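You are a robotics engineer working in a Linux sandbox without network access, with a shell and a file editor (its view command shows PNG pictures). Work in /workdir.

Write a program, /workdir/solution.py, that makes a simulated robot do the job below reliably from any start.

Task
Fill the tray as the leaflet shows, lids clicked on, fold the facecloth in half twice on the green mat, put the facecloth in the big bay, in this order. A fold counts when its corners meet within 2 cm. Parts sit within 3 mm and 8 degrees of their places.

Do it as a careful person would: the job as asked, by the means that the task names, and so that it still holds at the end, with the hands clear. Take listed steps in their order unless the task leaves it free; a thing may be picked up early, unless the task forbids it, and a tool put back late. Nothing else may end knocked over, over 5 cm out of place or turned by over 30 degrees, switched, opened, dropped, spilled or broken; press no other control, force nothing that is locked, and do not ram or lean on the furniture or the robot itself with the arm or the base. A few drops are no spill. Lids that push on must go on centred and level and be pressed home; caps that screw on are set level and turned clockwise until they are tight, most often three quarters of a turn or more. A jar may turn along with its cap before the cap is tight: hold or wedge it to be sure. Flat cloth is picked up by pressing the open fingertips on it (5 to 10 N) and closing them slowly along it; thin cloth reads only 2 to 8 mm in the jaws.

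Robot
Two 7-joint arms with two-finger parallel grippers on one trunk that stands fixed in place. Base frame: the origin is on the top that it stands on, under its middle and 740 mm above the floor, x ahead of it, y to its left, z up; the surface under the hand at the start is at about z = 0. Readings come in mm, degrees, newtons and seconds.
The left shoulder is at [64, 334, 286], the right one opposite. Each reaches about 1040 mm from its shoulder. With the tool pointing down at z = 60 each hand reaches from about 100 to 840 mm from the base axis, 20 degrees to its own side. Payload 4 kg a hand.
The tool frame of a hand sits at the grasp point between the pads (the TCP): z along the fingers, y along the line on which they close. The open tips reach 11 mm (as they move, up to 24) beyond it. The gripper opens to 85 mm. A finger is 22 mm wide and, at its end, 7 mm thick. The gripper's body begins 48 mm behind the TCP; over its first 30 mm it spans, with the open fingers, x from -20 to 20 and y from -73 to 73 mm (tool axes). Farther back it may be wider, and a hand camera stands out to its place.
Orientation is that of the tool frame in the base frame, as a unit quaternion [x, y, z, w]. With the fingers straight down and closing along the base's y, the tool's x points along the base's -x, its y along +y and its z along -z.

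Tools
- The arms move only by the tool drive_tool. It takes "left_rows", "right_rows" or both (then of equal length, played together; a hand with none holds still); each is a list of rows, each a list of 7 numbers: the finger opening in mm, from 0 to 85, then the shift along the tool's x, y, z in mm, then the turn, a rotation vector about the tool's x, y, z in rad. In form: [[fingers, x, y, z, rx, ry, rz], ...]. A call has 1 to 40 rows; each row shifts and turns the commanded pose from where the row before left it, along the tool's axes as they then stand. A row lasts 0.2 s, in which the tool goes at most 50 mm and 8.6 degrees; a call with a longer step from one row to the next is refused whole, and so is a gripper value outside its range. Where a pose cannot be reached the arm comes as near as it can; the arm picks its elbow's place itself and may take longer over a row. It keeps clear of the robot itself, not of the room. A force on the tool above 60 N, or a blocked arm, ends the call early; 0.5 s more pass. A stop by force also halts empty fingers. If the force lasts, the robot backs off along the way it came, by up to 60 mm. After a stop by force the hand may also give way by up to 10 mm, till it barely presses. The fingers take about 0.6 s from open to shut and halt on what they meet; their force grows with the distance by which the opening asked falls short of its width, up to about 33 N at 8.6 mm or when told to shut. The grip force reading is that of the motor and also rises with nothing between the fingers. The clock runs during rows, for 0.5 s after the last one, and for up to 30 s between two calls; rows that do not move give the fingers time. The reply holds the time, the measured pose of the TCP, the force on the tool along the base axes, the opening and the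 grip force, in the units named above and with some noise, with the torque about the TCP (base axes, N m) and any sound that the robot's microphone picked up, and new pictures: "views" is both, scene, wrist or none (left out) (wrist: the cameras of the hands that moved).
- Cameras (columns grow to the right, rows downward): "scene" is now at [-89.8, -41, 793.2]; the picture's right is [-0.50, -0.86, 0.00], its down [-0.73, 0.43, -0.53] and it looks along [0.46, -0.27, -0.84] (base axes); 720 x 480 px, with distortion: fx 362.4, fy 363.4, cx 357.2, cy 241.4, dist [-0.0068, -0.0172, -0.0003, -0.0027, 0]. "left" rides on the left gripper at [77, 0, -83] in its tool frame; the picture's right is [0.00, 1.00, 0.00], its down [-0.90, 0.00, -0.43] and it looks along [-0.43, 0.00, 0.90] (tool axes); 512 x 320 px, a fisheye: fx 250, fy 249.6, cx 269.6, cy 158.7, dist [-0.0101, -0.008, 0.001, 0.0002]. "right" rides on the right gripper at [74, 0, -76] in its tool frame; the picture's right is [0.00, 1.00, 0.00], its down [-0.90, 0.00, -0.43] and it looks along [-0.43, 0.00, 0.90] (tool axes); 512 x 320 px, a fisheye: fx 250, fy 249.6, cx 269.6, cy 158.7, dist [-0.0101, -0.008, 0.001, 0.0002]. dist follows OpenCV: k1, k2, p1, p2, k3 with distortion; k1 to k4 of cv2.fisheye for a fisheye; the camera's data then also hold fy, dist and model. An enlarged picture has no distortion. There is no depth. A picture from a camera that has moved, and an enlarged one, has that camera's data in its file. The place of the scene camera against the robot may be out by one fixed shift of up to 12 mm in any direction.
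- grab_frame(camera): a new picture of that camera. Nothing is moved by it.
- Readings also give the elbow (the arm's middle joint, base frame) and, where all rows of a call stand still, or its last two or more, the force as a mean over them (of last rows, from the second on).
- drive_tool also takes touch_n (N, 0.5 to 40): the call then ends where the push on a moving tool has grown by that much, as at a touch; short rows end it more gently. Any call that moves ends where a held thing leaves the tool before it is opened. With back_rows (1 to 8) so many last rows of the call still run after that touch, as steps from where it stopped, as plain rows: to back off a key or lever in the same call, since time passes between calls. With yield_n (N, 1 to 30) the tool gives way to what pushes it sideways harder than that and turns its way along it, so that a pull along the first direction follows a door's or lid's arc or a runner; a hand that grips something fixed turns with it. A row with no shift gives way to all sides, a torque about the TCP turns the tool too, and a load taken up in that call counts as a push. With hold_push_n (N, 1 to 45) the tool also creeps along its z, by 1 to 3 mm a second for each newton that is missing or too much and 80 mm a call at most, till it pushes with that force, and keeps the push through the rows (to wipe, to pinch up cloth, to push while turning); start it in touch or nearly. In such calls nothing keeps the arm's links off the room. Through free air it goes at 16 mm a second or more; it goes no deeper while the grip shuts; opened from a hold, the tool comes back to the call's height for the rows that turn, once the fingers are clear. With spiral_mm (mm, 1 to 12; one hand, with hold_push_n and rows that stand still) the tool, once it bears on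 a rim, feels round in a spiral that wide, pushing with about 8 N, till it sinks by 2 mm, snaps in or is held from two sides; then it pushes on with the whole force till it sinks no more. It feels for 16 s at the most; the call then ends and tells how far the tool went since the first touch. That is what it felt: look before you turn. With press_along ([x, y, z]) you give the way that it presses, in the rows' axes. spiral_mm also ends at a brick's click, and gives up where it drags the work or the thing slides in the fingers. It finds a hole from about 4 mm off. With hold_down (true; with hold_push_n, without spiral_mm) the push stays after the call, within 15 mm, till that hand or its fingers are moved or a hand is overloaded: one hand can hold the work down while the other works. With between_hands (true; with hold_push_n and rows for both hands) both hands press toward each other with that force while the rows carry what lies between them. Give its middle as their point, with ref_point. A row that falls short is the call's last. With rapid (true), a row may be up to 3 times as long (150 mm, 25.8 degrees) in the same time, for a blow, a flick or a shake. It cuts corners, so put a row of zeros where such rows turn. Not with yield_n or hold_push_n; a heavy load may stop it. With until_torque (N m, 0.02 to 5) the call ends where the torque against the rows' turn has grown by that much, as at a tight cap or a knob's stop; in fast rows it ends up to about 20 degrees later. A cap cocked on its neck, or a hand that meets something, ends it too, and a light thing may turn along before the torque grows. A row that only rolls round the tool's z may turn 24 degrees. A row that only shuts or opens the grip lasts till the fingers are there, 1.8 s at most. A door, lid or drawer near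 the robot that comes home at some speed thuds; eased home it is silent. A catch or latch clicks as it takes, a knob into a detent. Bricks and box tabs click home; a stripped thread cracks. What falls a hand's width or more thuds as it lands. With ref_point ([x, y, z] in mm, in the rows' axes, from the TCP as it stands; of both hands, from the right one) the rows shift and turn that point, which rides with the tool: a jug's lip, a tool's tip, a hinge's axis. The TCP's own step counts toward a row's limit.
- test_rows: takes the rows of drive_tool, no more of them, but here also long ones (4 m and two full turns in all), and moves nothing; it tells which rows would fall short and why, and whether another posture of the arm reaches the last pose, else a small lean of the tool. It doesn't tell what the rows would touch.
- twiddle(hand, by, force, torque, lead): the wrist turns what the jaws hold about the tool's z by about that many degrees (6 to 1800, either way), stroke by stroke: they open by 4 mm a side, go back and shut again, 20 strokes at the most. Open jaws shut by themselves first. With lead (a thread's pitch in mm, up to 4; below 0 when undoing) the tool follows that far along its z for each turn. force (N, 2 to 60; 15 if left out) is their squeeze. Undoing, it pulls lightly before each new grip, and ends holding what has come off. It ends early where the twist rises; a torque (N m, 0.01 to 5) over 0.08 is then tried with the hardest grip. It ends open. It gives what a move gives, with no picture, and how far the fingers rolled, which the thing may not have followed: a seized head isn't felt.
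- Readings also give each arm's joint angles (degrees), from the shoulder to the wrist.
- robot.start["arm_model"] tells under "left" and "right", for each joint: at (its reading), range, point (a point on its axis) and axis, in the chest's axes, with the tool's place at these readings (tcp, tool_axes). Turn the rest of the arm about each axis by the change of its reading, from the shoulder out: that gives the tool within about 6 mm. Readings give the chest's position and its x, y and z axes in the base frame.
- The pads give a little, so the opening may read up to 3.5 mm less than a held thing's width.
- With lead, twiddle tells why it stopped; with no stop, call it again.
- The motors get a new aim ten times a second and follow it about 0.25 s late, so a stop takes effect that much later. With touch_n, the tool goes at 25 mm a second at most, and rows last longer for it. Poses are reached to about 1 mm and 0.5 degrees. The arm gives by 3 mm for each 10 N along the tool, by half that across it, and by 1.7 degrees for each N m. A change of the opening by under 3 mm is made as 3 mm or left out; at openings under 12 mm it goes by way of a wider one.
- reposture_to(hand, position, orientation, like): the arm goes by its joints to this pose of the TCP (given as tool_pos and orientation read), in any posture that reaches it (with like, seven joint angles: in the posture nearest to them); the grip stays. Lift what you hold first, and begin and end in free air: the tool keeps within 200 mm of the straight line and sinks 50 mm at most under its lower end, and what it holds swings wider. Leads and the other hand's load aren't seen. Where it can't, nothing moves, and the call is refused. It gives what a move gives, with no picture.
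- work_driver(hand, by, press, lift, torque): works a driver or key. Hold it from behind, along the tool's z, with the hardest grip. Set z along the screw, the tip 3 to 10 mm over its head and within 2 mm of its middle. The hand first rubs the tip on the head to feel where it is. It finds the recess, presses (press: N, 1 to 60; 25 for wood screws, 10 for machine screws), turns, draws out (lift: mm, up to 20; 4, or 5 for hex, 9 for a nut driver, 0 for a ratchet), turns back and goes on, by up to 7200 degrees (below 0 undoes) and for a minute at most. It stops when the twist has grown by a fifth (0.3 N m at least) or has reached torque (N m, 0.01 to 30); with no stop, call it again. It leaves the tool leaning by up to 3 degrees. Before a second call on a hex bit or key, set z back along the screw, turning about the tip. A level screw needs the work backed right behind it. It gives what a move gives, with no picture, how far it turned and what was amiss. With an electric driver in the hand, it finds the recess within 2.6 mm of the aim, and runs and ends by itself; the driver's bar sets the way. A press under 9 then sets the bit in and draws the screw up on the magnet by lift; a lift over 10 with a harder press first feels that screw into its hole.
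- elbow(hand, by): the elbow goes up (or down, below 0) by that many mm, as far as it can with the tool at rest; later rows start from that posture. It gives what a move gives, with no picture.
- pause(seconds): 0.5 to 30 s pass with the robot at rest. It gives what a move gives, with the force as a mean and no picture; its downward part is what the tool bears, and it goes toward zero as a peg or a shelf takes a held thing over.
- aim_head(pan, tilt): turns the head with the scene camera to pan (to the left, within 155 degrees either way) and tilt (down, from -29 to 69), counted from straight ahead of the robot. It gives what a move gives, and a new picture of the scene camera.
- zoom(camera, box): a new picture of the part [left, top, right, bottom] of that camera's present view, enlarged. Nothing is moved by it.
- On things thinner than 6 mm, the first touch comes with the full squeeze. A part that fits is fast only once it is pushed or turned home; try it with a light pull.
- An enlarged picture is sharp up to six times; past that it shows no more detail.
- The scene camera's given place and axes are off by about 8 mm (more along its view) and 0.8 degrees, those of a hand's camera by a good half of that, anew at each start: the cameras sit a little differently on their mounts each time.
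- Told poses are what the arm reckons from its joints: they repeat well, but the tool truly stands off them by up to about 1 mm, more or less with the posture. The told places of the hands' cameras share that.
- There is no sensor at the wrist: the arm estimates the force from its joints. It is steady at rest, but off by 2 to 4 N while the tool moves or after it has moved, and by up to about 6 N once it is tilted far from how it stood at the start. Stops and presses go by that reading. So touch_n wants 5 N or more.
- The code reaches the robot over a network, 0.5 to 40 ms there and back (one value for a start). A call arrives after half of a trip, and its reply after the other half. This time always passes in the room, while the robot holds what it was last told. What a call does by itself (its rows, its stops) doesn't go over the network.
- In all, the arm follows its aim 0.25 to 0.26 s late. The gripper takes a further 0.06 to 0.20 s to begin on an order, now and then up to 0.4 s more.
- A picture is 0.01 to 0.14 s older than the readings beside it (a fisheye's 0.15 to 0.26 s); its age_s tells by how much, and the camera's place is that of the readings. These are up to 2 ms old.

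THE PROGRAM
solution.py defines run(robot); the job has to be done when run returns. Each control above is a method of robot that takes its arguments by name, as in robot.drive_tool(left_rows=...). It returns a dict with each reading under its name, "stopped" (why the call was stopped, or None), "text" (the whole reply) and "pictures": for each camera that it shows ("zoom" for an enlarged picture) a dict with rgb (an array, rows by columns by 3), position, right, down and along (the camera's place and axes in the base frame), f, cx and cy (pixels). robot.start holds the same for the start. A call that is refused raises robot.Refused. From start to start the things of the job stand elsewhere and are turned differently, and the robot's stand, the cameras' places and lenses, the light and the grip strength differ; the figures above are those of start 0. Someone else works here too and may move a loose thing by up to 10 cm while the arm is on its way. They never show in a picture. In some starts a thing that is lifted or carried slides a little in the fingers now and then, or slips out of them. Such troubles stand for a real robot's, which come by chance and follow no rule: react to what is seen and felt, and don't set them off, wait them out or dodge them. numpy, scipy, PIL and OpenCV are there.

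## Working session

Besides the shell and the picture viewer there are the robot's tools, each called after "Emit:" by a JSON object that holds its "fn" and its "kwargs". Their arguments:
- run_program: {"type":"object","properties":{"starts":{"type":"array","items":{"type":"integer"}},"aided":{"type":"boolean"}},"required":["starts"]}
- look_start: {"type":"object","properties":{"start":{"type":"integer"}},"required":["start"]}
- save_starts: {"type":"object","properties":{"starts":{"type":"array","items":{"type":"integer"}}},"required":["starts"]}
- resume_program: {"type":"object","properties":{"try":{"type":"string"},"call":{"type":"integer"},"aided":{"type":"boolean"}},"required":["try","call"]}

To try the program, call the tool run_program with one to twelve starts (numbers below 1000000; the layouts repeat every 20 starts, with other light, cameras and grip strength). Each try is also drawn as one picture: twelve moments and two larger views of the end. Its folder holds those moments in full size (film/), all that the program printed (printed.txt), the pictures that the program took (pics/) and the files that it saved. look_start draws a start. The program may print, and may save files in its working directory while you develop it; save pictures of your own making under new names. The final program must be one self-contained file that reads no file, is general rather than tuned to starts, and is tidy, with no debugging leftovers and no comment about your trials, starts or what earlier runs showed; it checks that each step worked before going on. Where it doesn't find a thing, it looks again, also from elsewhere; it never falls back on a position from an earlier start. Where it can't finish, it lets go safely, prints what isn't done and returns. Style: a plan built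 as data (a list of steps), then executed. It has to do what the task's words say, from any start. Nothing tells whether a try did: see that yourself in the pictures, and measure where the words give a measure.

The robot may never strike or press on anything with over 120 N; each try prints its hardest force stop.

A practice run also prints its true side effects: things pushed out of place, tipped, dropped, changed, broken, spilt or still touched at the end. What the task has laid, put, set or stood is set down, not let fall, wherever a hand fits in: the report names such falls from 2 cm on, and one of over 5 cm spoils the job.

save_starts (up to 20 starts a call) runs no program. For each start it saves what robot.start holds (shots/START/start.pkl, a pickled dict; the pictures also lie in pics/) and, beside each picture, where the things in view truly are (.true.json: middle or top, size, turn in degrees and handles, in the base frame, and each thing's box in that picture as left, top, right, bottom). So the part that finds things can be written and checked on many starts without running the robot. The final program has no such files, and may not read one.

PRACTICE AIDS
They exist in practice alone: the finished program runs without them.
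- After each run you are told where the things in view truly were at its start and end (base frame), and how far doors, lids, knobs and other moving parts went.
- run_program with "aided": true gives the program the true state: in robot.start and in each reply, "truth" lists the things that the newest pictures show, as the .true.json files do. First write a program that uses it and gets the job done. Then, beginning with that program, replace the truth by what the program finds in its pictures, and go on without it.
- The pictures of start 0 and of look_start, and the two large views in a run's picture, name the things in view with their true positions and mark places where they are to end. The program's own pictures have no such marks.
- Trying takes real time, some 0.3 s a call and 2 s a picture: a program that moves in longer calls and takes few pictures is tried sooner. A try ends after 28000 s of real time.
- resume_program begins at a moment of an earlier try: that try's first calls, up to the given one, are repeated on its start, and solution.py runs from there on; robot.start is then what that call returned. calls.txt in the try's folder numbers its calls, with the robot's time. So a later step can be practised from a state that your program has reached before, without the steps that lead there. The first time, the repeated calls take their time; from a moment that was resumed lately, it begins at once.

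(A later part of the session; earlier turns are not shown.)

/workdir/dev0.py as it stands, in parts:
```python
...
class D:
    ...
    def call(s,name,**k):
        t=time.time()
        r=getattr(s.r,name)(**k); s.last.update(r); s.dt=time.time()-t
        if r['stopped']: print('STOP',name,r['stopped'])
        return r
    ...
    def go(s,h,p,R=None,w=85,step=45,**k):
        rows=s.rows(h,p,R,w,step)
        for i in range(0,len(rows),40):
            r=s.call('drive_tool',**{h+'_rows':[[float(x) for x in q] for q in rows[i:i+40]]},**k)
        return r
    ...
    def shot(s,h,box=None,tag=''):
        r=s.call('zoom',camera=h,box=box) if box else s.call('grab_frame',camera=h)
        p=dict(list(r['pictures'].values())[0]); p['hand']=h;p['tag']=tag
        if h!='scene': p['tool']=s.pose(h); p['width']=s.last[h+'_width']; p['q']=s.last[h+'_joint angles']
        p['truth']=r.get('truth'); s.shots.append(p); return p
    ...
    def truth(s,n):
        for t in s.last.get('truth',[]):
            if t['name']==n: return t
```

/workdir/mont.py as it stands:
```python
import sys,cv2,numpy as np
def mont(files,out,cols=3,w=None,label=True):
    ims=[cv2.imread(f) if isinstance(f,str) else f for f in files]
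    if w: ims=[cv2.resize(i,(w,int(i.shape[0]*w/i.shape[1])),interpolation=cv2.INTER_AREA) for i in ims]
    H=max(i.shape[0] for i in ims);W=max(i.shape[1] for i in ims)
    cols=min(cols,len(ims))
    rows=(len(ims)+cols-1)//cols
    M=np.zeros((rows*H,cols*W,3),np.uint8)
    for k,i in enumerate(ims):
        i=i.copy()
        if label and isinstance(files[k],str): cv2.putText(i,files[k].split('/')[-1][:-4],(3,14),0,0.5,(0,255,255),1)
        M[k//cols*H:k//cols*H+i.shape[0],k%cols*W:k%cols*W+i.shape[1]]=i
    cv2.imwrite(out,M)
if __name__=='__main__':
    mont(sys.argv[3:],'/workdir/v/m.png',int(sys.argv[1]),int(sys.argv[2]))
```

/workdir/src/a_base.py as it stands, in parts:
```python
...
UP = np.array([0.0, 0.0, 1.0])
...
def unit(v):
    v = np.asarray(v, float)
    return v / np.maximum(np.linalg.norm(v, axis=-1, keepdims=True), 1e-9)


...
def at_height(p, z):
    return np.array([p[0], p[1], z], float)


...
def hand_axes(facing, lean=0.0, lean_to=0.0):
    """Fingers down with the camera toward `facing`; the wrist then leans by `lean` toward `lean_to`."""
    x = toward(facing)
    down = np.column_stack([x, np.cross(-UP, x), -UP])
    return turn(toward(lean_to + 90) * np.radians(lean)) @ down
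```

Emit:
{"fn": "run_program", "kwargs": {"starts": [0,1,2,3], "aided": true}}

```text
start 0: the program ran to its end; ended at 24 s after 27 calls; force stops 0; side effects: none; picture: runs/003_start0/film.png
truly, at the start (base frame, mm): soap case middle [451.0, -696.0, 10.0], turned 165.0 degrees; soap bar middle [649.0, -738.0, 12.0], turned 161.0 degrees; pocket comb middle [645.0, -601.0, 25.0], turned 45.0 degrees; toothbrush middle [582.0, -664.0, 68.0], turned -45.0 degrees; toothpaste tube middle [745.0, -601.0, 45.0], turned 160.0 degrees; balm stick middle [549.0, -762.0, 26.0], turned 20.0 degrees; soap case lid middle [627.0, -503.0, 11.0], turned 29.0 degrees; toothbrush cap middle [511.0, -811.0, 32.0], turned -115.0 degrees; balm cap middle [526.0, -600.0, 11.0], turned 88.0 degrees; facecloth middle [205.0, -238.0, 22.0], its own corners [[247.0, -168.0, 12.0], [242.0, -257.0, 2.0], [291.0, -222.0, 3.0], [63.0, -239.0, 3.0]], 24% lying open; green mat top [173.0, -251.0, 0.0], turned -45.0 degrees; big bay top [444.0, -440.0, 8.0], turned -45.0 degrees; tray middle [400.0, -484.0, 17.0], turned -45.0 degrees; brush holder middle [626.0, -620.0, 15.0], turned -45.0 degrees; wash set leaflet middle [649.0, -260.0, 133.0], turned -38.0 degrees
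truly, at the end (base frame, mm): soap case middle [451.0, -696.0, 10.0], turned 165.0 degrees; soap bar middle [649.0, -738.0, 12.0], turned 161.0 degrees; pocket comb middle [645.0, -601.0, 25.0], turned 45.0 degrees; toothbrush middle [582.0, -664.0, 68.0], turned -45.0 degrees; toothpaste tube middle [745.0, -601.0, 45.0], turned 160.0 degrees; balm stick middle [549.0, -762.0, 26.0], turned 20.0 degrees; soap case lid middle [627.0, -503.0, 11.0], turned 29.0 degrees; toothbrush cap middle [511.0, -811.0, 32.0], turned -115.0 degrees; balm cap middle [526.0, -600.0, 11.0], turned 88.0 degrees; facecloth middle [205.0, -238.0, 22.0], its own corners [[247.0, -168.0, 12.0], [242.0, -257.0, 2.0], [291.0, -222.0, 3.0], [63.0, -239.0, 3.0]], 24% lying open; green mat top [173.0, -251.0, 0.0], turned -45.0 degrees; big bay top [444.0, -440.0, 8.0], turned -45.0 degrees; brush holder middle [626.0, -620.0, 15.0], turned -45.0 degrees; tray middle [400.0, -484.0, 17.0], turned -45.0 degrees; wash set leaflet middle [649.0, -260.0, 133.0], turned -38.0 degrees
4.1409711837768555 3.0 [ 0.   0.4 -0.2] [-1.62080873e-01 -3.24161745e-01 -3.50835924e-15] [20.3, 48.4, 109.0, 106.8, -45.2, 92.1, -175.3]
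2.0830748081207275 4.3 [ 0.5984631  -2.38989928 72.7       ] [ -0.13659215   0.09564285 -47.15759527] [7.0, 74.8, 128.5, 111.5, -58.6, 117.6, -175.2]
1.5488567352294922 5.0 [-1.86446609 -7.73553391 72.4       ] [ 5.16264861e-02  1.24637363e-01 -1.11585655e+02] [6.8, 74.7, 128.5, 111.6, -58.5, 117.5, -175.4]
6.436253070831299 9.5 [ 0.56446609 -0.13553391  0.3       ] [ 0.19345397 -0.16778174 -0.13401793] [18.1, 46.8, 89.6, 118.7, -50.9, 70.5, -41.4]
t: 24.4
left_tool_pos: [224.6, -237.7, 250.8]
left_orientation: [0.923, -0.385, 0.001, 0.002]
left_ft_force: [-0.5, -0.5, -1.2]
left_torque: [0.23, -0.18, 0.0]
left_width: 85.2
left_finger_force: 0.1
left_joint angles: [83.3, 42.0, 21.8, 56.7, -14.5, 83.4, -19.8]
left_elbow: [99.1, 48.9, 596.8]
right_tool_pos: [640.3, -680.2, 260.1]
right_orientation: [0.924, -0.383, 0.0, -0.001]
right_ft_force: [-0.1, 0.4, -0.2]
right_torque: [-0.1, 0.01, -0.03]
right_width: 0.0
right_finger_force: 24.8
right_joint angles: [-28.6, 64.9, 54.3, 6.1, -52.3, 111.4, -11.2]
right_elbow: [393.2, -520.0, 459.0]
left joints allow a turn about the tool's z of: [220.0, -170.0]
chest position: [-0.1, -0.2, 285.8]
chest axes: [[1.0, 0.0, 0.0], [0.0, 1.0, 0.0], [0.0, 0.0, 1.0]]
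head pan, tilt: [-30.3, 57.7]
56.23410391807556 24.4

start 1: the program ran to its end; ended at 24 s after 27 calls; force stops 0; side effects: none; picture: runs/003_start1/film.png
truly, at the start (base frame, mm): soap case middle [489.0, -744.0, 10.0], turned -19.0 degrees; soap bar middle [476.0, -626.0, 12.0], turned 48.0 degrees; pocket comb middle [714.0, -501.0, 25.0], turned 42.0 degrees; toothbrush middle [648.0, -560.0, 68.0], turned -48.0 degrees; toothpaste tube middle [535.0, -660.0, 45.0], turned 161.0 degrees; balm stick middle [566.0, -812.0, 26.0], turned -52.0 degrees; soap case lid middle [798.0, -573.0, 11.0], turned 29.0 degrees; toothbrush cap middle [395.0, -692.0, 32.0], turned 159.0 degrees; balm cap middle [631.0, -651.0, 11.0], turned 28.0 degrees; facecloth middle [143.0, -178.0, 21.0], its own corners [[129.0, -112.0, 22.0], [180.0, -174.0, 2.0], [165.0, -120.0, 3.0], [18.0, -249.0, 6.0]], 24% lying open; green mat top [173.0, -251.0, 0.0], turned -45.0 degrees; big bay top [444.0, -440.0, 8.0], turned -45.0 degrees; wash set leaflet middle [630.0, -140.0, 133.0], turned -40.0 degrees; tray middle [400.0, -484.0, 17.0], turned -45.0 degrees; brush holder middle [694.0, -519.0, 15.0], turned -48.0 degrees
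truly, at the end (base frame, mm): soap case middle [489.0, -744.0, 10.0], turned -19.0 degrees; soap bar middle [476.0, -626.0, 12.0], turned 48.0 degrees; pocket comb middle [714.0, -501.0, 25.0], turned 42.0 degrees; toothbrush middle [648.0, -560.0, 68.0], turned -48.0 degrees; toothpaste tube middle [535.0, -660.0, 45.0], turned 161.0 degrees; balm stick middle [566.0, -812.0, 26.0], turned -52.0 degrees; soap case lid middle [798.0, -573.0, 11.0], turned 29.0 degrees; toothbrush cap middle [395.0, -692.0, 32.0], turned 159.0 degrees; balm cap middle [631.0, -651.0, 11.0], turned 28.0 degrees; facecloth middle [143.0, -178.0, 21.0], its own corners [[129.0, -112.0, 22.0], [180.0, -174.0, 2.0], [165.0, -120.0, 3.0], [18.0, -249.0, 6.0]], 24% lying open; green mat top [173.0, -251.0, 0.0], turned -45.0 degrees; big bay top [444.0, -440.0, 8.0], turned -45.0 degrees; brush holder middle [694.0, -519.0, 15.0], turned -48.0 degrees; tray middle [400.0, -484.0, 17.0], turned -45.0 degrees
3.454070806503296 3.5 [1.  0.3 0.4] [ 0.08104052 -0.24312155  0.16208103] [20.1, 48.5, 108.9, 106.4, -45.1, 92.4, -175.6]
2.144571542739868 4.8 [ 0.8984631  -1.58989928 72.9       ] [ -0.27305455   0.19119486 -46.99867198] [7.0, 74.7, 128.5, 111.6, -58.6, 117.6, -175.2]
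1.058607578277588 5.5 [-1.06446609 -6.93553391 72.        ] [ 3.02498094e-02  4.25647120e-01 -1.11489448e+02] [6.9, 74.7, 128.5, 111.8, -58.5, 117.5, -175.4]
4.844848871231079 10.0 [-0.63553391 -1.03553391 -0.5       ] [-0.10587693 -0.04385566 -0.53945309] [17.7, 47.1, 89.7, 118.6, -50.9, 70.9, -40.6]
t: 24.0
left_tool_pos: [162.0, -177.9, 249.7]
left_orientation: [0.924, -0.382, -0.001, -0.001]
left_ft_force: [-1.2, 0.8, -0.7]
left_torque: [0.0, -0.18, 0.07]
left_width: 85.1
left_finger_force: 0.0
left_joint angles: [90.2, 31.5, 20.0, 75.6, -10.7, 75.0, -25.1]
left_elbow: [65.0, 108.0, 643.0]
right_tool_pos: [639.1, -680.3, 259.9]
right_orientation: [0.924, -0.383, 0.003, -0.002]
right_ft_force: [0.5, 0.8, -1.7]
right_torque: [-0.02, 0.07, -0.02]
right_width: 0.0
right_finger_force: 28.4
right_joint angles: [-26.9, 63.6, 54.2, 10.8, -50.9, 109.5, -8.9]
right_elbow: [394.7, -508.9, 468.0]
left joints allow a turn about the tool's z of: [250.0, -170.0]
chest position: [-0.1, -0.2, 285.7]
chest axes: [[1.0, 0.0, 0.0], [0.0, 1.0, 0.0], [0.0, 0.0, 1.0]]
51.389588832855225 24.0

start 2: the program ran to its end; ended at 24 s after 27 calls; force stops 0; side effects: none; picture: runs/003_start2/film.png
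truly, at the start (base frame, mm): soap case middle [435.0, -702.0, 10.0], turned -146.0 degrees; soap bar middle [595.0, -874.0, 12.0], turned -51.0 degrees; pocket comb middle [631.0, -599.0, 25.0], turned 48.0 degrees; toothbrush middle [572.0, -666.0, 68.0], turned -42.0 degrees; toothpaste tube middle [609.0, -502.0, 45.0], turned -21.0 degrees; balm stick middle [707.0, -724.0, 26.0], turned 53.0 degrees; soap case lid middle [552.0, -564.0, 11.0], turned -145.0 degrees; toothbrush cap middle [698.0, -651.0, 32.0], turned 70.0 degrees; balm cap middle [490.0, -610.0, 11.0], turned 170.0 degrees; facecloth middle [112.0, -214.0, 21.0], its own corners [[109.0, -142.0, 18.0], [152.0, -211.0, 2.0], [170.0, -147.0, 3.0], [-18.0, -282.0, 5.0]], 24% lying open; green mat top [173.0, -251.0, 0.0], turned -45.0 degrees; big bay top [444.0, -440.0, 8.0], turned -45.0 degrees; tray middle [400.0, -484.0, 17.0], turned -45.0 degrees; wash set leaflet middle [668.0, -296.0, 133.0], turned -46.0 degrees; brush holder middle [613.0, -619.0, 15.0], turned -42.0 degrees
truly, at the end (base frame, mm): soap case middle [435.0, -702.0, 10.0], turned -146.0 degrees; soap bar middle [595.0, -874.0, 12.0], turned -51.0 degrees; pocket comb middle [631.0, -599.0, 25.0], turned 48.0 degrees; toothbrush middle [572.0, -666.0, 68.0], turned -42.0 degrees; toothpaste tube middle [609.0, -502.0, 45.0], turned -21.0 degrees; balm stick middle [707.0, -724.0, 26.0], turned 53.0 degrees; soap case lid middle [552.0, -564.0, 11.0], turned -145.0 degrees; toothbrush cap middle [698.0, -651.0, 32.0], turned 70.0 degrees; balm cap middle [490.0, -610.0, 11.0], turned 170.0 degrees; facecloth middle [112.0, -214.0, 21.0], its own corners [[109.0, -142.0, 18.0], [152.0, -211.0, 2.0], [170.0, -147.0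, 3.0], [-18.0, -282.0, 5.0]], 24% lying open; green mat top [173.0, -251.0, 0.0], turned -45.0 degrees; brush holder middle [613.0, -619.0, 15.0], turned -42.0 degrees; tray middle [400.0, -484.0, 17.0], turned -45.0 degrees; wash set leaflet middle [668.0, -296.0, 133.0], turned -46.0 degrees
2.689385414123535 3.1 [ 0.3 -0.2  0.3] [-9.90047427e-18 -3.24161745e-01 -1.62080873e-01] [20.2, 48.3, 108.9, 106.5, -45.1, 92.1, -175.4]
1.7890658378601074 4.5 [ 1.3984631  -2.18989928 73.8       ] [ -0.27319282   0.19129167 -47.41178372] [7.1, 74.4, 128.3, 111.4, -58.6, 117.4, -175.1]
1.2085011005401611 5.2 [-0.66446609 -7.13553391 72.8       ] [ 3.02884061e-02  4.26190216e-01 -1.11902775e+02] [7.0, 74.5, 128.3, 111.6, -58.5, 117.3, -175.4]
6.03804349899292 9.8 [ 0.46446609 -0.43553391  1.5       ] [-0.19360211  0.16791022  0.07764846] [18.0, 47.3, 89.9, 118.2, -50.6, 71.3, -41.9]
t: 24.3
left_tool_pos: [137.6, -208.0, 252.8]
left_orientation: [0.918, -0.396, 0.0, 0.001]
left_ft_force: [-0.2, -0.3, -1.7]
left_torque: [0.04, -0.08, -0.02]
left_width: 85.1
left_finger_force: 0.0
left_joint angles: [92.1, 34.7, 19.6, 69.3, -11.4, 77.7, -26.8]
left_elbow: [56.9, 88.0, 630.0]
left hand out of reach, approached as far as the arm can: row 7 (row 7: the arm would meet the other arm; short by 9.0 mm and 1.0 degrees)
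right_tool_pos: [640.1, -679.6, 261.2]
right_orientation: [0.924, -0.381, 0.0, 0.0]
right_ft_force: [0.2, 0.8, 1.8]
right_torque: [-0.08, 0.04, -0.11]
right_width: 0.0
right_finger_force: 27.3
right_joint angles: [-28.7, 65.0, 54.0, 5.5, -52.2, 111.7, -11.4]
right_elbow: [393.0, -521.1, 459.0]
left joints allow a turn about the tool's z of: [240.0, -160.0]
chest position: [-0.1, 0.0, 286.0]
chest axes: [[1.0, 0.0, 0.0], [0.0, 1.0, 0.0], [0.0, 0.0, 1.0]]
53.73484754562378 24.3

start 3: the program ran to its end; ended at 27 s after 27 calls; force stops 0; side effects: none; picture: runs/003_start3/film.png
truly, at the start (base frame, mm): soap case middle [610.0, -789.0, 10.0], turned -41.0 degrees; soap bar middle [439.0, -735.0, 12.0], turned 168.0 degrees; pocket comb middle [627.0, -637.0, 25.0], turned 41.0 degrees; toothbrush middle [559.0, -695.0, 68.0], turned -49.0 degrees; toothpaste tube middle [720.0, -729.0, 45.0], turned 119.0 degrees; balm stick middle [691.0, -681.0, 26.0], turned 130.0 degrees; soap case lid middle [579.0, -547.0, 11.0], turned 67.0 degrees; toothbrush cap middle [394.0, -682.0, 32.0], turned 125.0 degrees; balm cap middle [744.0, -649.0, 11.0], turned 90.0 degrees; facecloth middle [186.0, -208.0, 22.0], its own corners [[202.0, -138.0, 18.0], [224.0, -219.0, 2.0], [253.0, -166.0, 3.0], [41.0, -217.0, 5.0]], 23% lying open; green mat top [173.0, -251.0, 0.0], turned -45.0 degrees; big bay top [444.0, -440.0, 8.0], turned -45.0 degrees; wash set leaflet middle [609.0, -259.0, 133.0], turned -48.0 degrees; tray middle [400.0, -484.0, 17.0], turned -45.0 degrees
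truly, at the end (base frame, mm): soap case middle [610.0, -789.0, 10.0], turned -41.0 degrees; soap bar middle [439.0, -735.0, 12.0], turned 168.0 degrees; pocket comb middle [627.0, -637.0, 25.0], turned 41.0 degrees; toothbrush middle [559.0, -695.0, 68.0], turned -49.0 degrees; toothpaste tube middle [720.0, -729.0, 45.0], turned 119.0 degrees; balm stick middle [691.0, -681.0, 26.0], turned 130.0 degrees; soap case lid middle [579.0, -547.0, 11.0], turned 67.0 degrees; toothbrush cap middle [394.0, -682.0, 32.0], turned 125.0 degrees; balm cap middle [744.0, -649.0, 11.0], turned 90.0 degrees; facecloth middle [186.0, -208.0, 22.0], its own corners [[202.0, -138.0, 18.0], [224.0, -219.0, 2.0], [253.0, -166.0, 3.0], [41.0, -217.0, 5.0]], 23% lying open; green mat top [173.0, -251.0, 0.0], turned -45.0 degrees; big bay top [444.0, -440.0, 8.0], turned -45.0 degrees; brush holder middle [606.0, -654.0, 15.0], turned -49.0 degrees; tray middle [400.0, -484.0, 17.0], turned -45.0 degrees; wash set leaflet middle [609.0, -259.0, 133.0], turned -48.0 degrees
5.842541217803955 4.4 [-0.5 -1.5  0.8] [-0.16208109  0.16208109 -0.16208109] [19.6, 48.0, 108.5, 106.3, -45.0, 92.4, -175.0]
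3.5710556507110596 6.5 [ 1.1984631  -1.78989928 72.4       ] [ -0.25258989   0.07513258 -46.99872005] [7.1, 74.6, 128.3, 111.5, -58.6, 117.4, -175.5]
1.4284296035766602 7.3 [-0.16446609 -7.13553391 72.4       ] [-2.14115900e-02  3.01283934e-01 -1.11998586e+02] [7.1, 74.6, 128.3, 111.5, -58.6, 117.4, -175.4]
6.046890735626221 11.9 [-0.63553391 -0.43553391  1.        ] [ 0.10584416  0.04384208 -0.02822529] [18.1, 47.1, 90.1, 118.7, -50.9, 71.0, -41.1]
t: 26.8
left_tool_pos: [206.3, -207.6, 250.9]
left_orientation: [0.923, -0.384, 0.0, -0.002]
left_ft_force: [1.4, 1.6, -0.6]
left_torque: [-0.13, 0.14, 0.12]
left_width: 85.2
left_finger_force: 0.2
left_joint angles: [81.1, 36.6, 12.5, 65.6, -7.4, 78.8, -24.4]
left_elbow: [104.0, 82.3, 622.9]
right_tool_pos: [640.3, -680.4, 260.0]
right_orientation: [0.925, -0.38, 0.0, -0.001]
right_ft_force: [0.6, 1.2, -0.2]
right_torque: [-0.06, -0.01, -0.05]
right_width: 0.0
right_finger_force: 20.7
right_joint angles: [-28.6, 64.9, 52.6, 6.1, -50.7, 111.3, -10.9]
right_elbow: [393.1, -520.1, 459.9]
left joints allow a turn about the tool's z of: [230.0, -170.0]
chest position: [0.1, -0.1, 285.8]
chest axes: [[1.0, 0.0, 0.0], [0.0, 1.0, 0.0], [0.0, 0.0, 1.0]]
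60.56602334976196 26.8
```

```bash
cd /workdir; ls runs; cat runs/*_start0/printed.txt; tail -qn1 runs/*/printed.txt
```

```text
002_start8
003_start0
003_start1
003_start2
003_start3
4.1409711837768555 3.0 [ 0.   0.4 -0.2] [-1.62080873e-01 -3.24161745e-01 -3.50835924e-15] [20.3, 48.4, 109.0, 106.8, -45.2, 92.1, -175.3]
2.0830748081207275 4.3 [ 0.5984631  -2.38989928 72.7       ] [ -0.13659215   0.09564285 -47.15759527] [7.0, 74.8, 128.5, 111.5, -58.6, 117.6, -175.2]
1.5488567352294922 5.0 [-1.86446609 -7.73553391 72.4       ] [ 5.16264861e-02  1.24637363e-01 -1.11585655e+02] [6.8, 74.7, 128.5, 111.6, -58.5, 117.5, -175.4]
6.436253070831299 9.5 [ 0.56446609 -0.13553391  0.3       ] [ 0.19345397 -0.16778174 -0.13401793] [18.1, 46.8, 89.6, 118.7, -50.9, 70.5, -41.4]
t: 24.4
left_tool_pos: [224.6, -237.7, 250.8]
left_orientation: [0.923, -0.385, 0.001, 0.002]
left_ft_force: [-0.5, -0.5, -1.2]
left_torque: [0.23, -0.18, 0.0]
left_width: 85.2
left_finger_force: 0.1
left_joint angles: [83.3, 42.0, 21.8, 56.7, -14.5, 83.4, -19.8]
left_elbow: [99.1, 48.9, 596.8]
right_tool_pos: [640.3, -680.2, 260.1]
right_orientation: [0.924, -0.383, 0.0, -0.001]
right_ft_force: [-0.1, 0.4, -0.2]
right_torque: [-0.1, 0.01, -0.03]
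right_width: 0.0
right_finger_force: 24.8
right_joint angles: [-28.6, 64.9, 54.3, 6.1, -52.3, 111.4, -11.2]
right_elbow: [393.2, -520.0, 459.0]
left joints allow a turn about the tool's z of: [220.0, -170.0]
chest position: [-0.1, -0.2, 285.8]
chest axes: [[1.0, 0.0, 0.0], [0.0, 1.0, 0.0], [0.0, 0.0, 1.0]]
head pan, tilt: [-30.3, 57.7]
56.23410391807556 24.4
taken
56.23410391807556 24.4
51.389588832855225 24.0
53.73484754562378 24.3
60.56602334976196 26.8
```

```bash
cd /workdir; ls -l --time-style=full-iso runs/003_start*/solution.py runs/003_start*/shots.pkl | cut -c30-; ls runs/003_start0/pics/*png | tr '\n' ' '; python3 mont.py 4 0 $(ls runs/003_start0/pics/*zoom.png | sed -n '1,2p;5,9p;11,12p')  runs/003_start[123]/pics/027_zoom.png
```

```text
5434 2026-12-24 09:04:47.654318126 +0000 runs/003_start0/shots.pkl
4484 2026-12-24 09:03:50.354206631 +0000 runs/003_start0/solution.py
5138 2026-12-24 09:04:41.598317905 +0000 runs/003_start1/shots.pkl
4484 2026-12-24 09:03:49.121591954 +0000 runs/003_start1/solution.py
5434 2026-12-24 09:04:45.926318063 +0000 runs/003_start2/shots.pkl
4484 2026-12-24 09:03:51.147570204 +0000 runs/003_start2/solution.py
5308 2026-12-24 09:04:53.394318336 +0000 runs/003_start3/shots.pkl
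4484 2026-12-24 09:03:51.611813146 +0000 runs/003_start3/solution.py
runs/003_start0/pics/000_left.png runs/003_start0/pics/000_right.png runs/003_start0/pics/000_scene.png runs/003_start0/pics/001_zoom.png runs/003_start0/pics/003_zoom.png runs/003_start0/pics/005_zoom.png runs/003_start0/pics/008_zoom.png runs/003_start0/pics/010_zoom.png runs/003_start0/pics/013_right.png runs/003_start0/pics/014_zoom.png runs/003_start0/pics/016_right.png runs/003_start0/pics/017_zoom.png runs/003_start0/pics/019_zoom.png runs/003_start0/pics/021_zoom.png runs/003_start0/pics/024_zoom.png runs/003_start0/pics/026_zoom.png runs/003_start0/pics/030_left.png runs/003_start0/pics/031_zoom.png [ WARN:0@0.083] global loadsave.cpp:275 findDecoder imread_('runs/003_start[123]/pics/027_zoom.png'): can't open/read file: check file path/integrity
Traceback (most recent call last):
  File "/workdir/mont.py", line 15, in <module>
    mont(sys.argv[3:],'/workdir/v/m.png',int(sys.argv[1]),int(sys.argv[2]))
    ~~~~^^^^^^^^^^^^^^^^^^^^^^^^^^^^^^^^^^^^^^^^^^^^^^^^^^^^^^^^^^^^^^^^^^^
  File "/workdir/mont.py", line 5, in mont
    H=max(i.shape[0] for i in ims);W=max(i.shape[1] for i in ims)
  File "/workdir/mont.py", line 5, in <genexpr>
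    H=max(i.shape[0] for i in ims);W=max(i.shape[1] for i in ims)
          ^^^^^^^
AttributeError: 'NoneType' object has no attribute 'shape'
```

View /workdir/v/m.png

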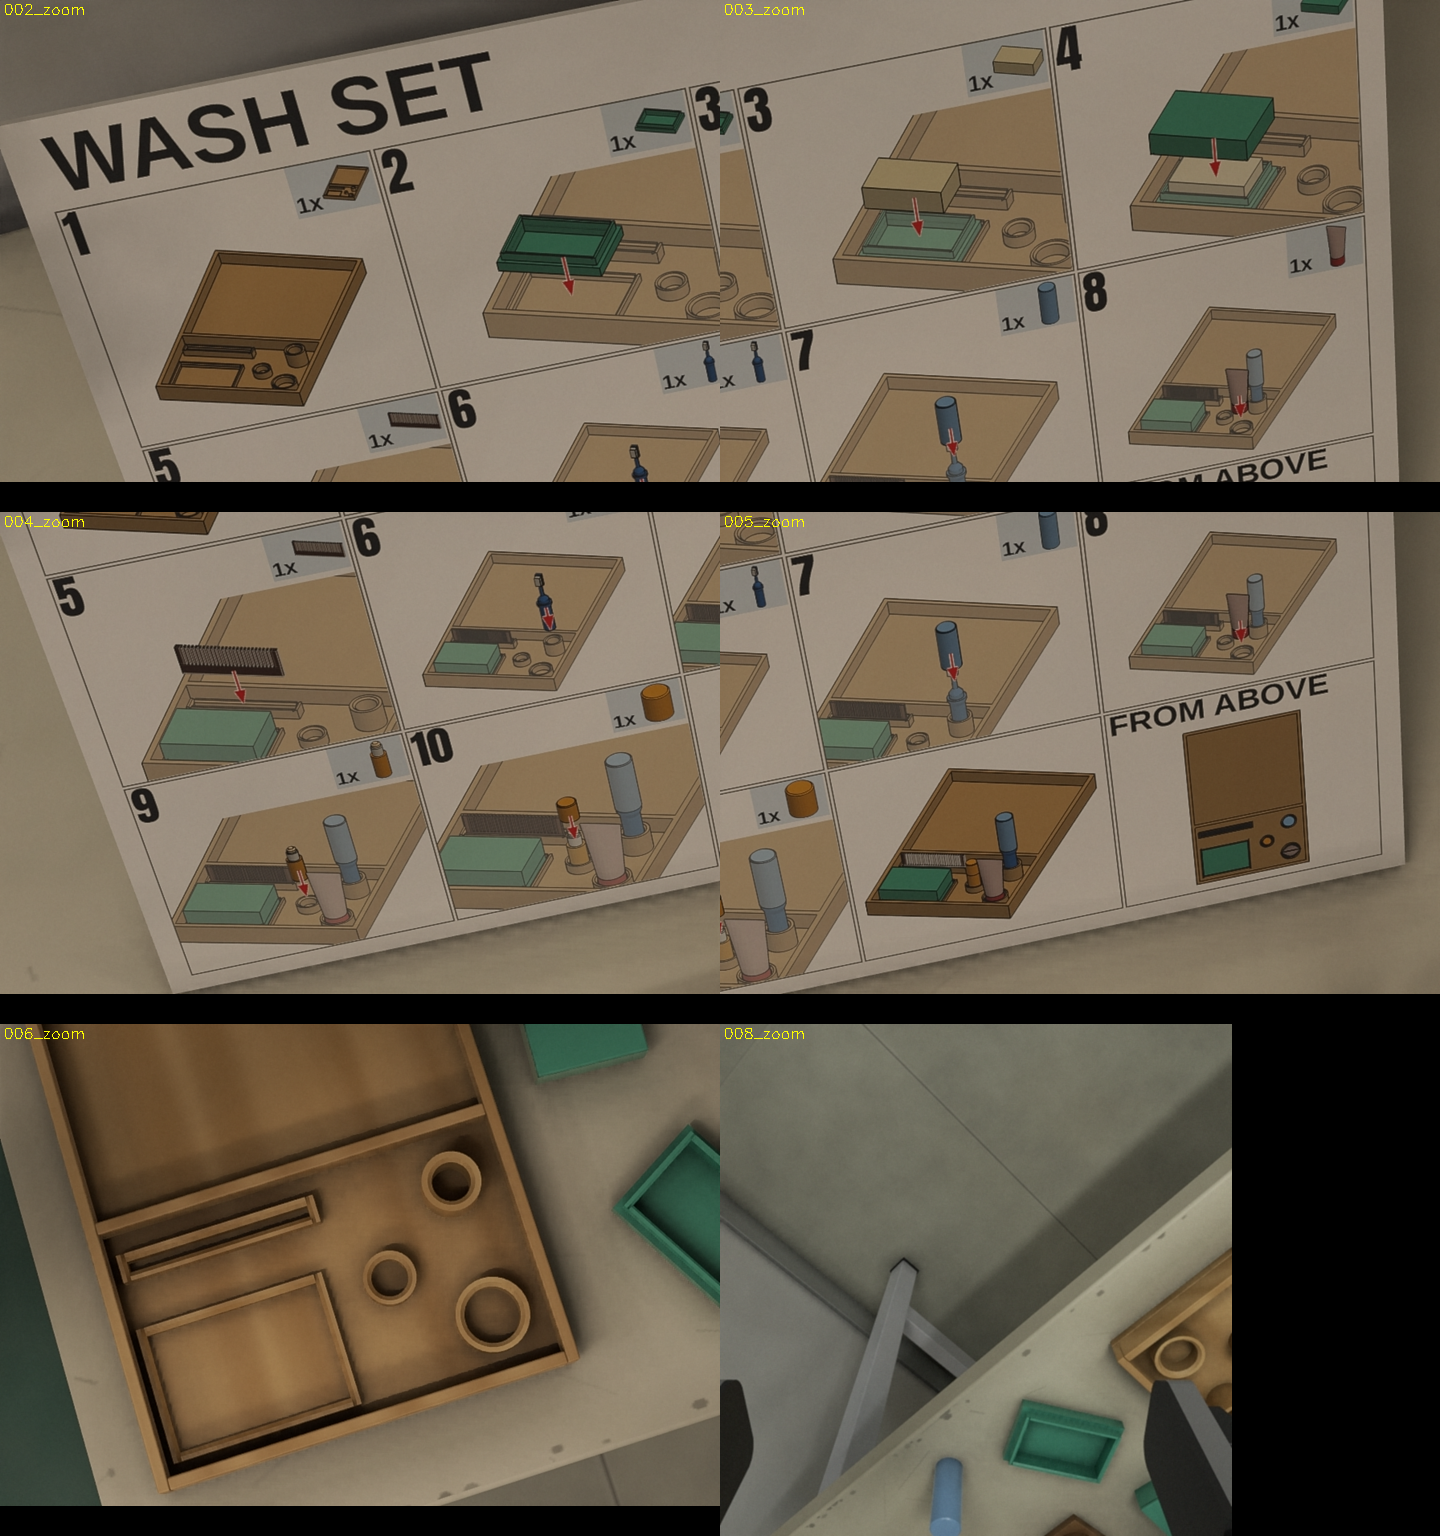

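```bash
cd /workdir; sed -i "s#^if __name__=='__main__':#if __name__=='__main__':\n    import os\n    if os.path.exists('/workdir/v/m.png'): os.remove('/workdir/v/m.png')#" mont.py; python3 mont.py 4 0 runs/003_start0/pics/{010,014,017,019,021,024,026}_zoom.png runs/003_start0/pics/013_right.png  $(for s in 0 1 2 3; do ls runs/003_start$s/pics/*zoom.png | tail -1; done)
```

```text
(no output)
```

View /workdir/v/m.png

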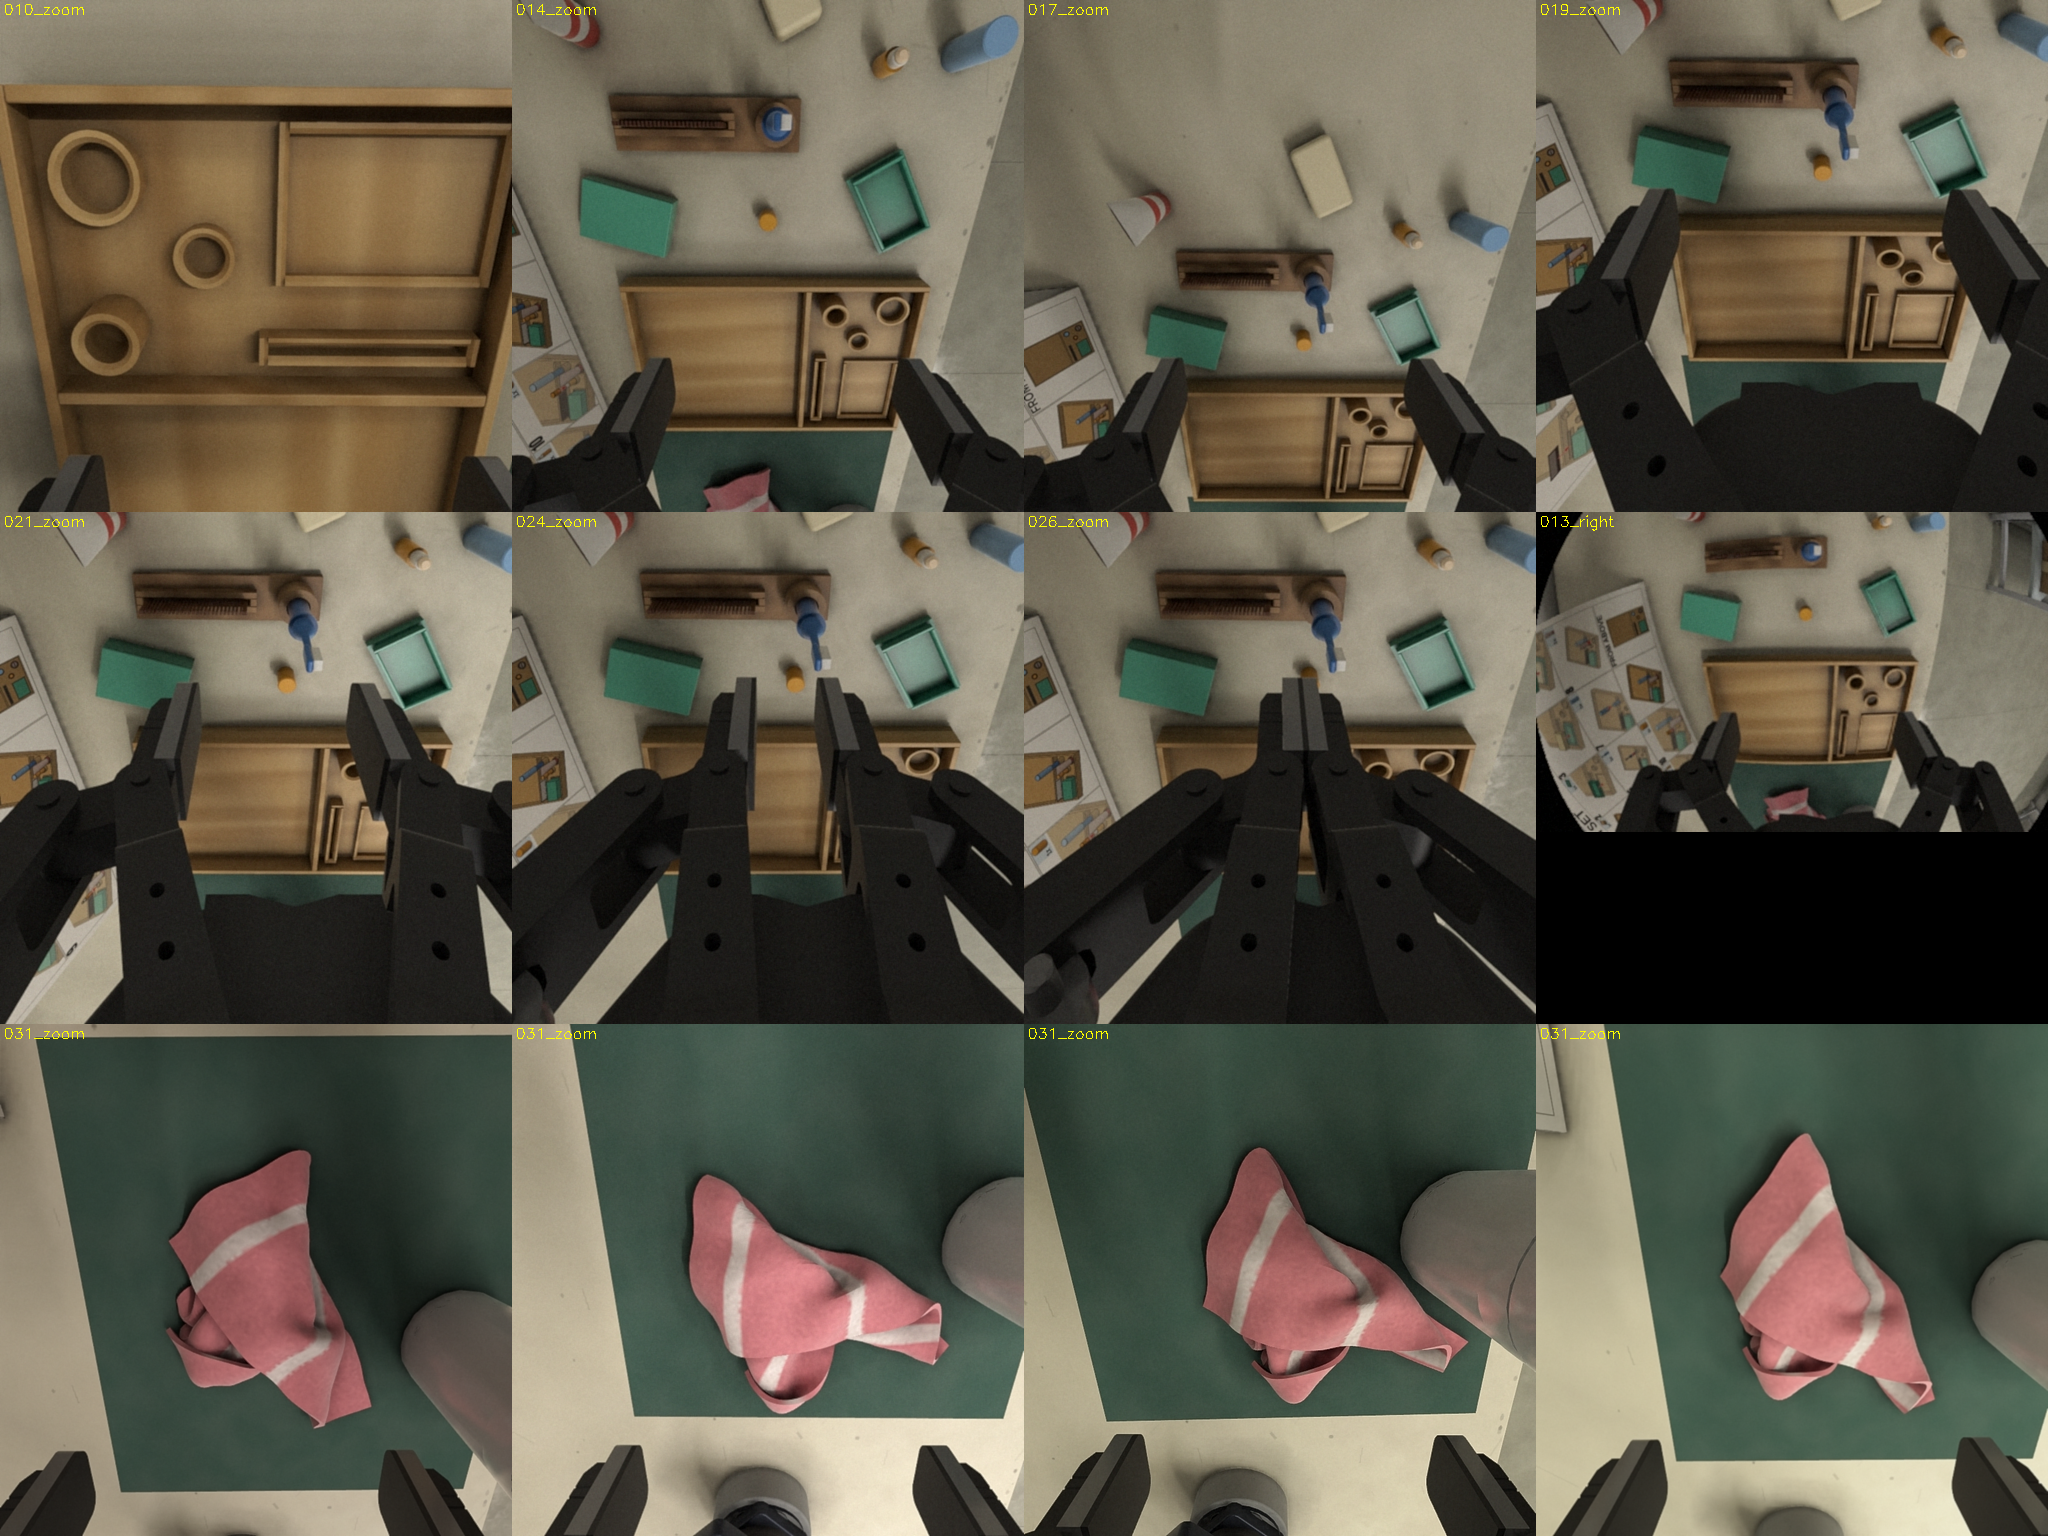

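```bash
cd /workdir; cat >> dev0.py <<'E'
    def pinch(s,h,p,R,w=30,n=6,zstart=45):
        s.go(h,at_height(p,120),R,w); s.go(h,at_height(p,zstart),R,w)
        r=s.call('drive_tool',**{h+'_rows':[[w,*map(float,R.T@[0,0,-5.]),0,0,0]]*10},touch_n=n); log('touch',r[h+'_tool_pos'],r[h+'_ft_force'])
        k=int(w/3)
        r=s.call('drive_tool',**{h+'_rows':[[float(x),0,0,0,0,0,0] for x in list(np.linspace(w,0,k))+[0,0]]},hold_push_n=n); log('shut',r[h+'_tool_pos'],r[h+'_ft_force'],r[h+'_width'],r[h+'_finger_force'])
    def cloth(s,tag=''):
        t=s.truth('facecloth')
        if t: log(tag,s.last['t'],np.array(t['own_corners']).astype(int).tolist(),t['lies_open'],t['top_z'],s.last['left_width'],s.last['right_width'])
        return t and np.array(t['own_corners'])
def log(*a):
    with open('log.txt','a') as f: print(*a,file=f)
def uv(u,v,z=0): return np.array([(u+v)*.70711,(v-u)*.70711,z])
def look_axes(along,up_hint=UP):
    a=unit(along); r=unit(np.cross(a,up_hint)); dn=np.cross(a,r)
    C=np.array([[0,1,0],[-.902,0,-.432],[-.432,0,.902]]).T
    U,_,V=np.linalg.svd(np.column_stack([r,dn,a])@C.T)
    return U@V
E
cat > dev/e2.py <<'E'
def run(robot):
    d=D(robot); t0=time.time()
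    c=d.cloth('start')
    d.go('left',[330,-20,350],hand_axes(270))
    d.pinch('left',c[3]+unit(c.mean(0)-c[3])*10,hand_axes(-60))
    d.go('left',at_height(c[3],300),None,0,25)
    d.go('left',uv(260,60,520),hand_axes(-60,40,120),0,25)
    log(time.time()-t0,d.last['t'])
    d.go('right',[430,-560,330],hand_axes(-100))
    d.go('right',[430,-520,330],hand_axes(-30))
    r=d.go('right',uv(560,-20,200),hand_axes(-55,45,-55)); log(r['text'])
    d.shot('right');d.cloth('hang'); d.shot('right',[100,0,420,320]); d.shot('scene')
    d.call('pause',seconds=3);d.shot('right',[100,0,420,320]);d.cloth('hang')
    t=time.time(); robot.test_rows(right_rows=[[85,-100,0,0,0,0,0]]*3); log('test',time.time()-t)
    log(time.time()-t0,d.last['t'])
E
cat src/a_base.py dev0.py dev/e2.py > solution.py
```

```text
(no output)
```

Emit:
{"fn": "run_program", "kwargs": {"starts": [12], "aided": true}}

```text
start 12: the program ran to its end; ended at 28 s after 16 calls; force stops 0; side effects: face towel is still touched; picture: runs/004_start12/film.png
truly, at the start (base frame, mm): soap case middle [645.0, -754.0, 10.0], turned 18.0 degrees; soap bar middle [489.0, -608.0, 12.0], turned -124.0 degrees; pocket comb middle [649.0, -570.0, 25.0], turned 45.0 degrees; toothbrush middle [586.0, -633.0, 68.0], turned -45.0 degrees; toothpaste tube middle [542.0, -825.0, 45.0], turned -63.0 degrees; balm stick middle [430.0, -668.0, 26.0], turned -74.0 degrees; soap case lid middle [704.0, -644.0, 11.0], turned -33.0 degrees; toothbrush cap middle [650.0, -449.0, 32.0], turned 142.0 degrees; balm cap middle [593.0, -521.0, 11.0], turned -121.0 degrees; facecloth middle [187.0, -161.0, 23.0], its own corners [[164.0, -38.0, 9.0], [219.0, -179.0, 3.0], [249.0, -121.0, 3.0],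 [62.0, -149.0, 4.0]], 24% lying open; green mat top [173.0, -251.0, 0.0], turned -45.0 degrees; big bay top [444.0, -440.0, 8.0], turned -45.0 degrees; tray middle [400.0, -484.0, 17.0], turned -45.0 degrees; brush holder middle [630.0, -589.0, 15.0], turned -45.0 degrees; wash set leaflet middle [676.0, -239.0, 133.0], turned -46.0 degrees
truly, at the end (base frame, mm): soap case middle [645.0, -754.0, 10.0], turned 18.0 degrees; soap bar middle [489.0, -608.0, 12.0], turned -124.0 degrees; pocket comb middle [649.0, -570.0, 25.0], turned 45.0 degrees; toothbrush middle [586.0, -633.0, 68.0], turned -45.0 degrees; toothpaste tube middle [542.0, -825.0, 45.0], turned -63.0 degrees; balm stick middle [430.0, -668.0, 26.0], turned -74.0 degrees; soap case lid middle [704.0, -644.0, 11.0], turned -33.0 degrees; toothbrush cap middle [650.0, -449.0, 32.0], turned 142.0 degrees; balm cap middle [593.0, -521.0, 11.0], turned -121.0 degrees; facecloth middle [239.0, -170.0, 340.0], its own corners [[297.0, -175.0, 220.0], [241.0, -196.0, 158.0], [215.0, -105.0, 340.0], [181.0, -163.0, 468.0]], 14% lying open; green mat top [173.0, -251.0, 0.0], turned -45.0 degrees; big bay top [444.0, -440.0, 8.0], turned -45.0 degrees; tray middle [400.0, -484.0, 17.0], turned -45.0 degrees; wash set leaflet middle [676.0, -239.0, 133.0], turned -46.0 degrees; brush holder middle [630.0, -589.0, 15.0], turned -45.0 degrees
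STOP drive_tool stopped in row 5 (left hand): the force on the tool changed by as much as was asked; the commanded pose now lies on the row's line, as far along as the tool got
```

```bash
cd /workdir; R=$(ls -d runs/* | tail -1); cat $R/log.txt; python3 mont.py 3 0 $(ls $R/pics/*png | tail -3)
```

```text
start 0.0 [[164, -38, 9], [219, -179, 3], [249, -121, 3], [62, -149, 4]] 0.24 59.0 85.0 85.0
touch [72.7, -146.8, 29.7] [-0.2, 0.7, 3.2]
shut [73.9, -146.7, 29.3] [0.6, 1.3, 5.4] 2.4 25.1
40.98359799385071 17.6
t: 24.6
left_tool_pos: [225.8, -141.8, 520.1]
left_orientation: [0.813, -0.47, 0.299, 0.17]
left_ft_force: [0.1, 0.8, -0.5]
left_torque: [-0.09, 0.14, -0.16]
left_width: 2.1
left_finger_force: 40.1
left_joint angles: [98.5, -1.2, 20.5, 82.0, 13.7, 61.0, -20.2]
left_elbow: [66.9, 336.1, 706.9]
right_tool_pos: [381.3, -409.1, 200.4]
right_orientation: [0.818, -0.427, -0.343, -0.175]
right_ft_force: [-0.4, 2.1, -3.9]
right_torque: [-0.01, 0.17, 0.28]
right_width: 85.0
right_finger_force: 0.1
right_joint angles: [-33.3, 39.9, -5.3, 87.7, -15.2, 94.0, -22.5]
right_elbow: [282.2, -482.0, 608.8]
right joints allow a turn about the tool's z of: [190.0, -280.0]
chest position: [0.0, -0.0, 285.9]
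chest axes: [[1.0, 0.0, 0.0], [0.0, 1.0, 0.0], [0.0, 0.0, 1.0]]
hang 24.6 [[297, -177, 220], [244, -197, 159], [216, -106, 340], [181, -163, 468]] 0.14 519.0 2.1 85.0
hang 28.3 [[297, -175, 220], [242, -196, 158], [215, -106, 340], [181, -163, 468]] 0.14 519.0 2.1 85.0
test 0.2900540828704834
76.79754090309143 28.3
```

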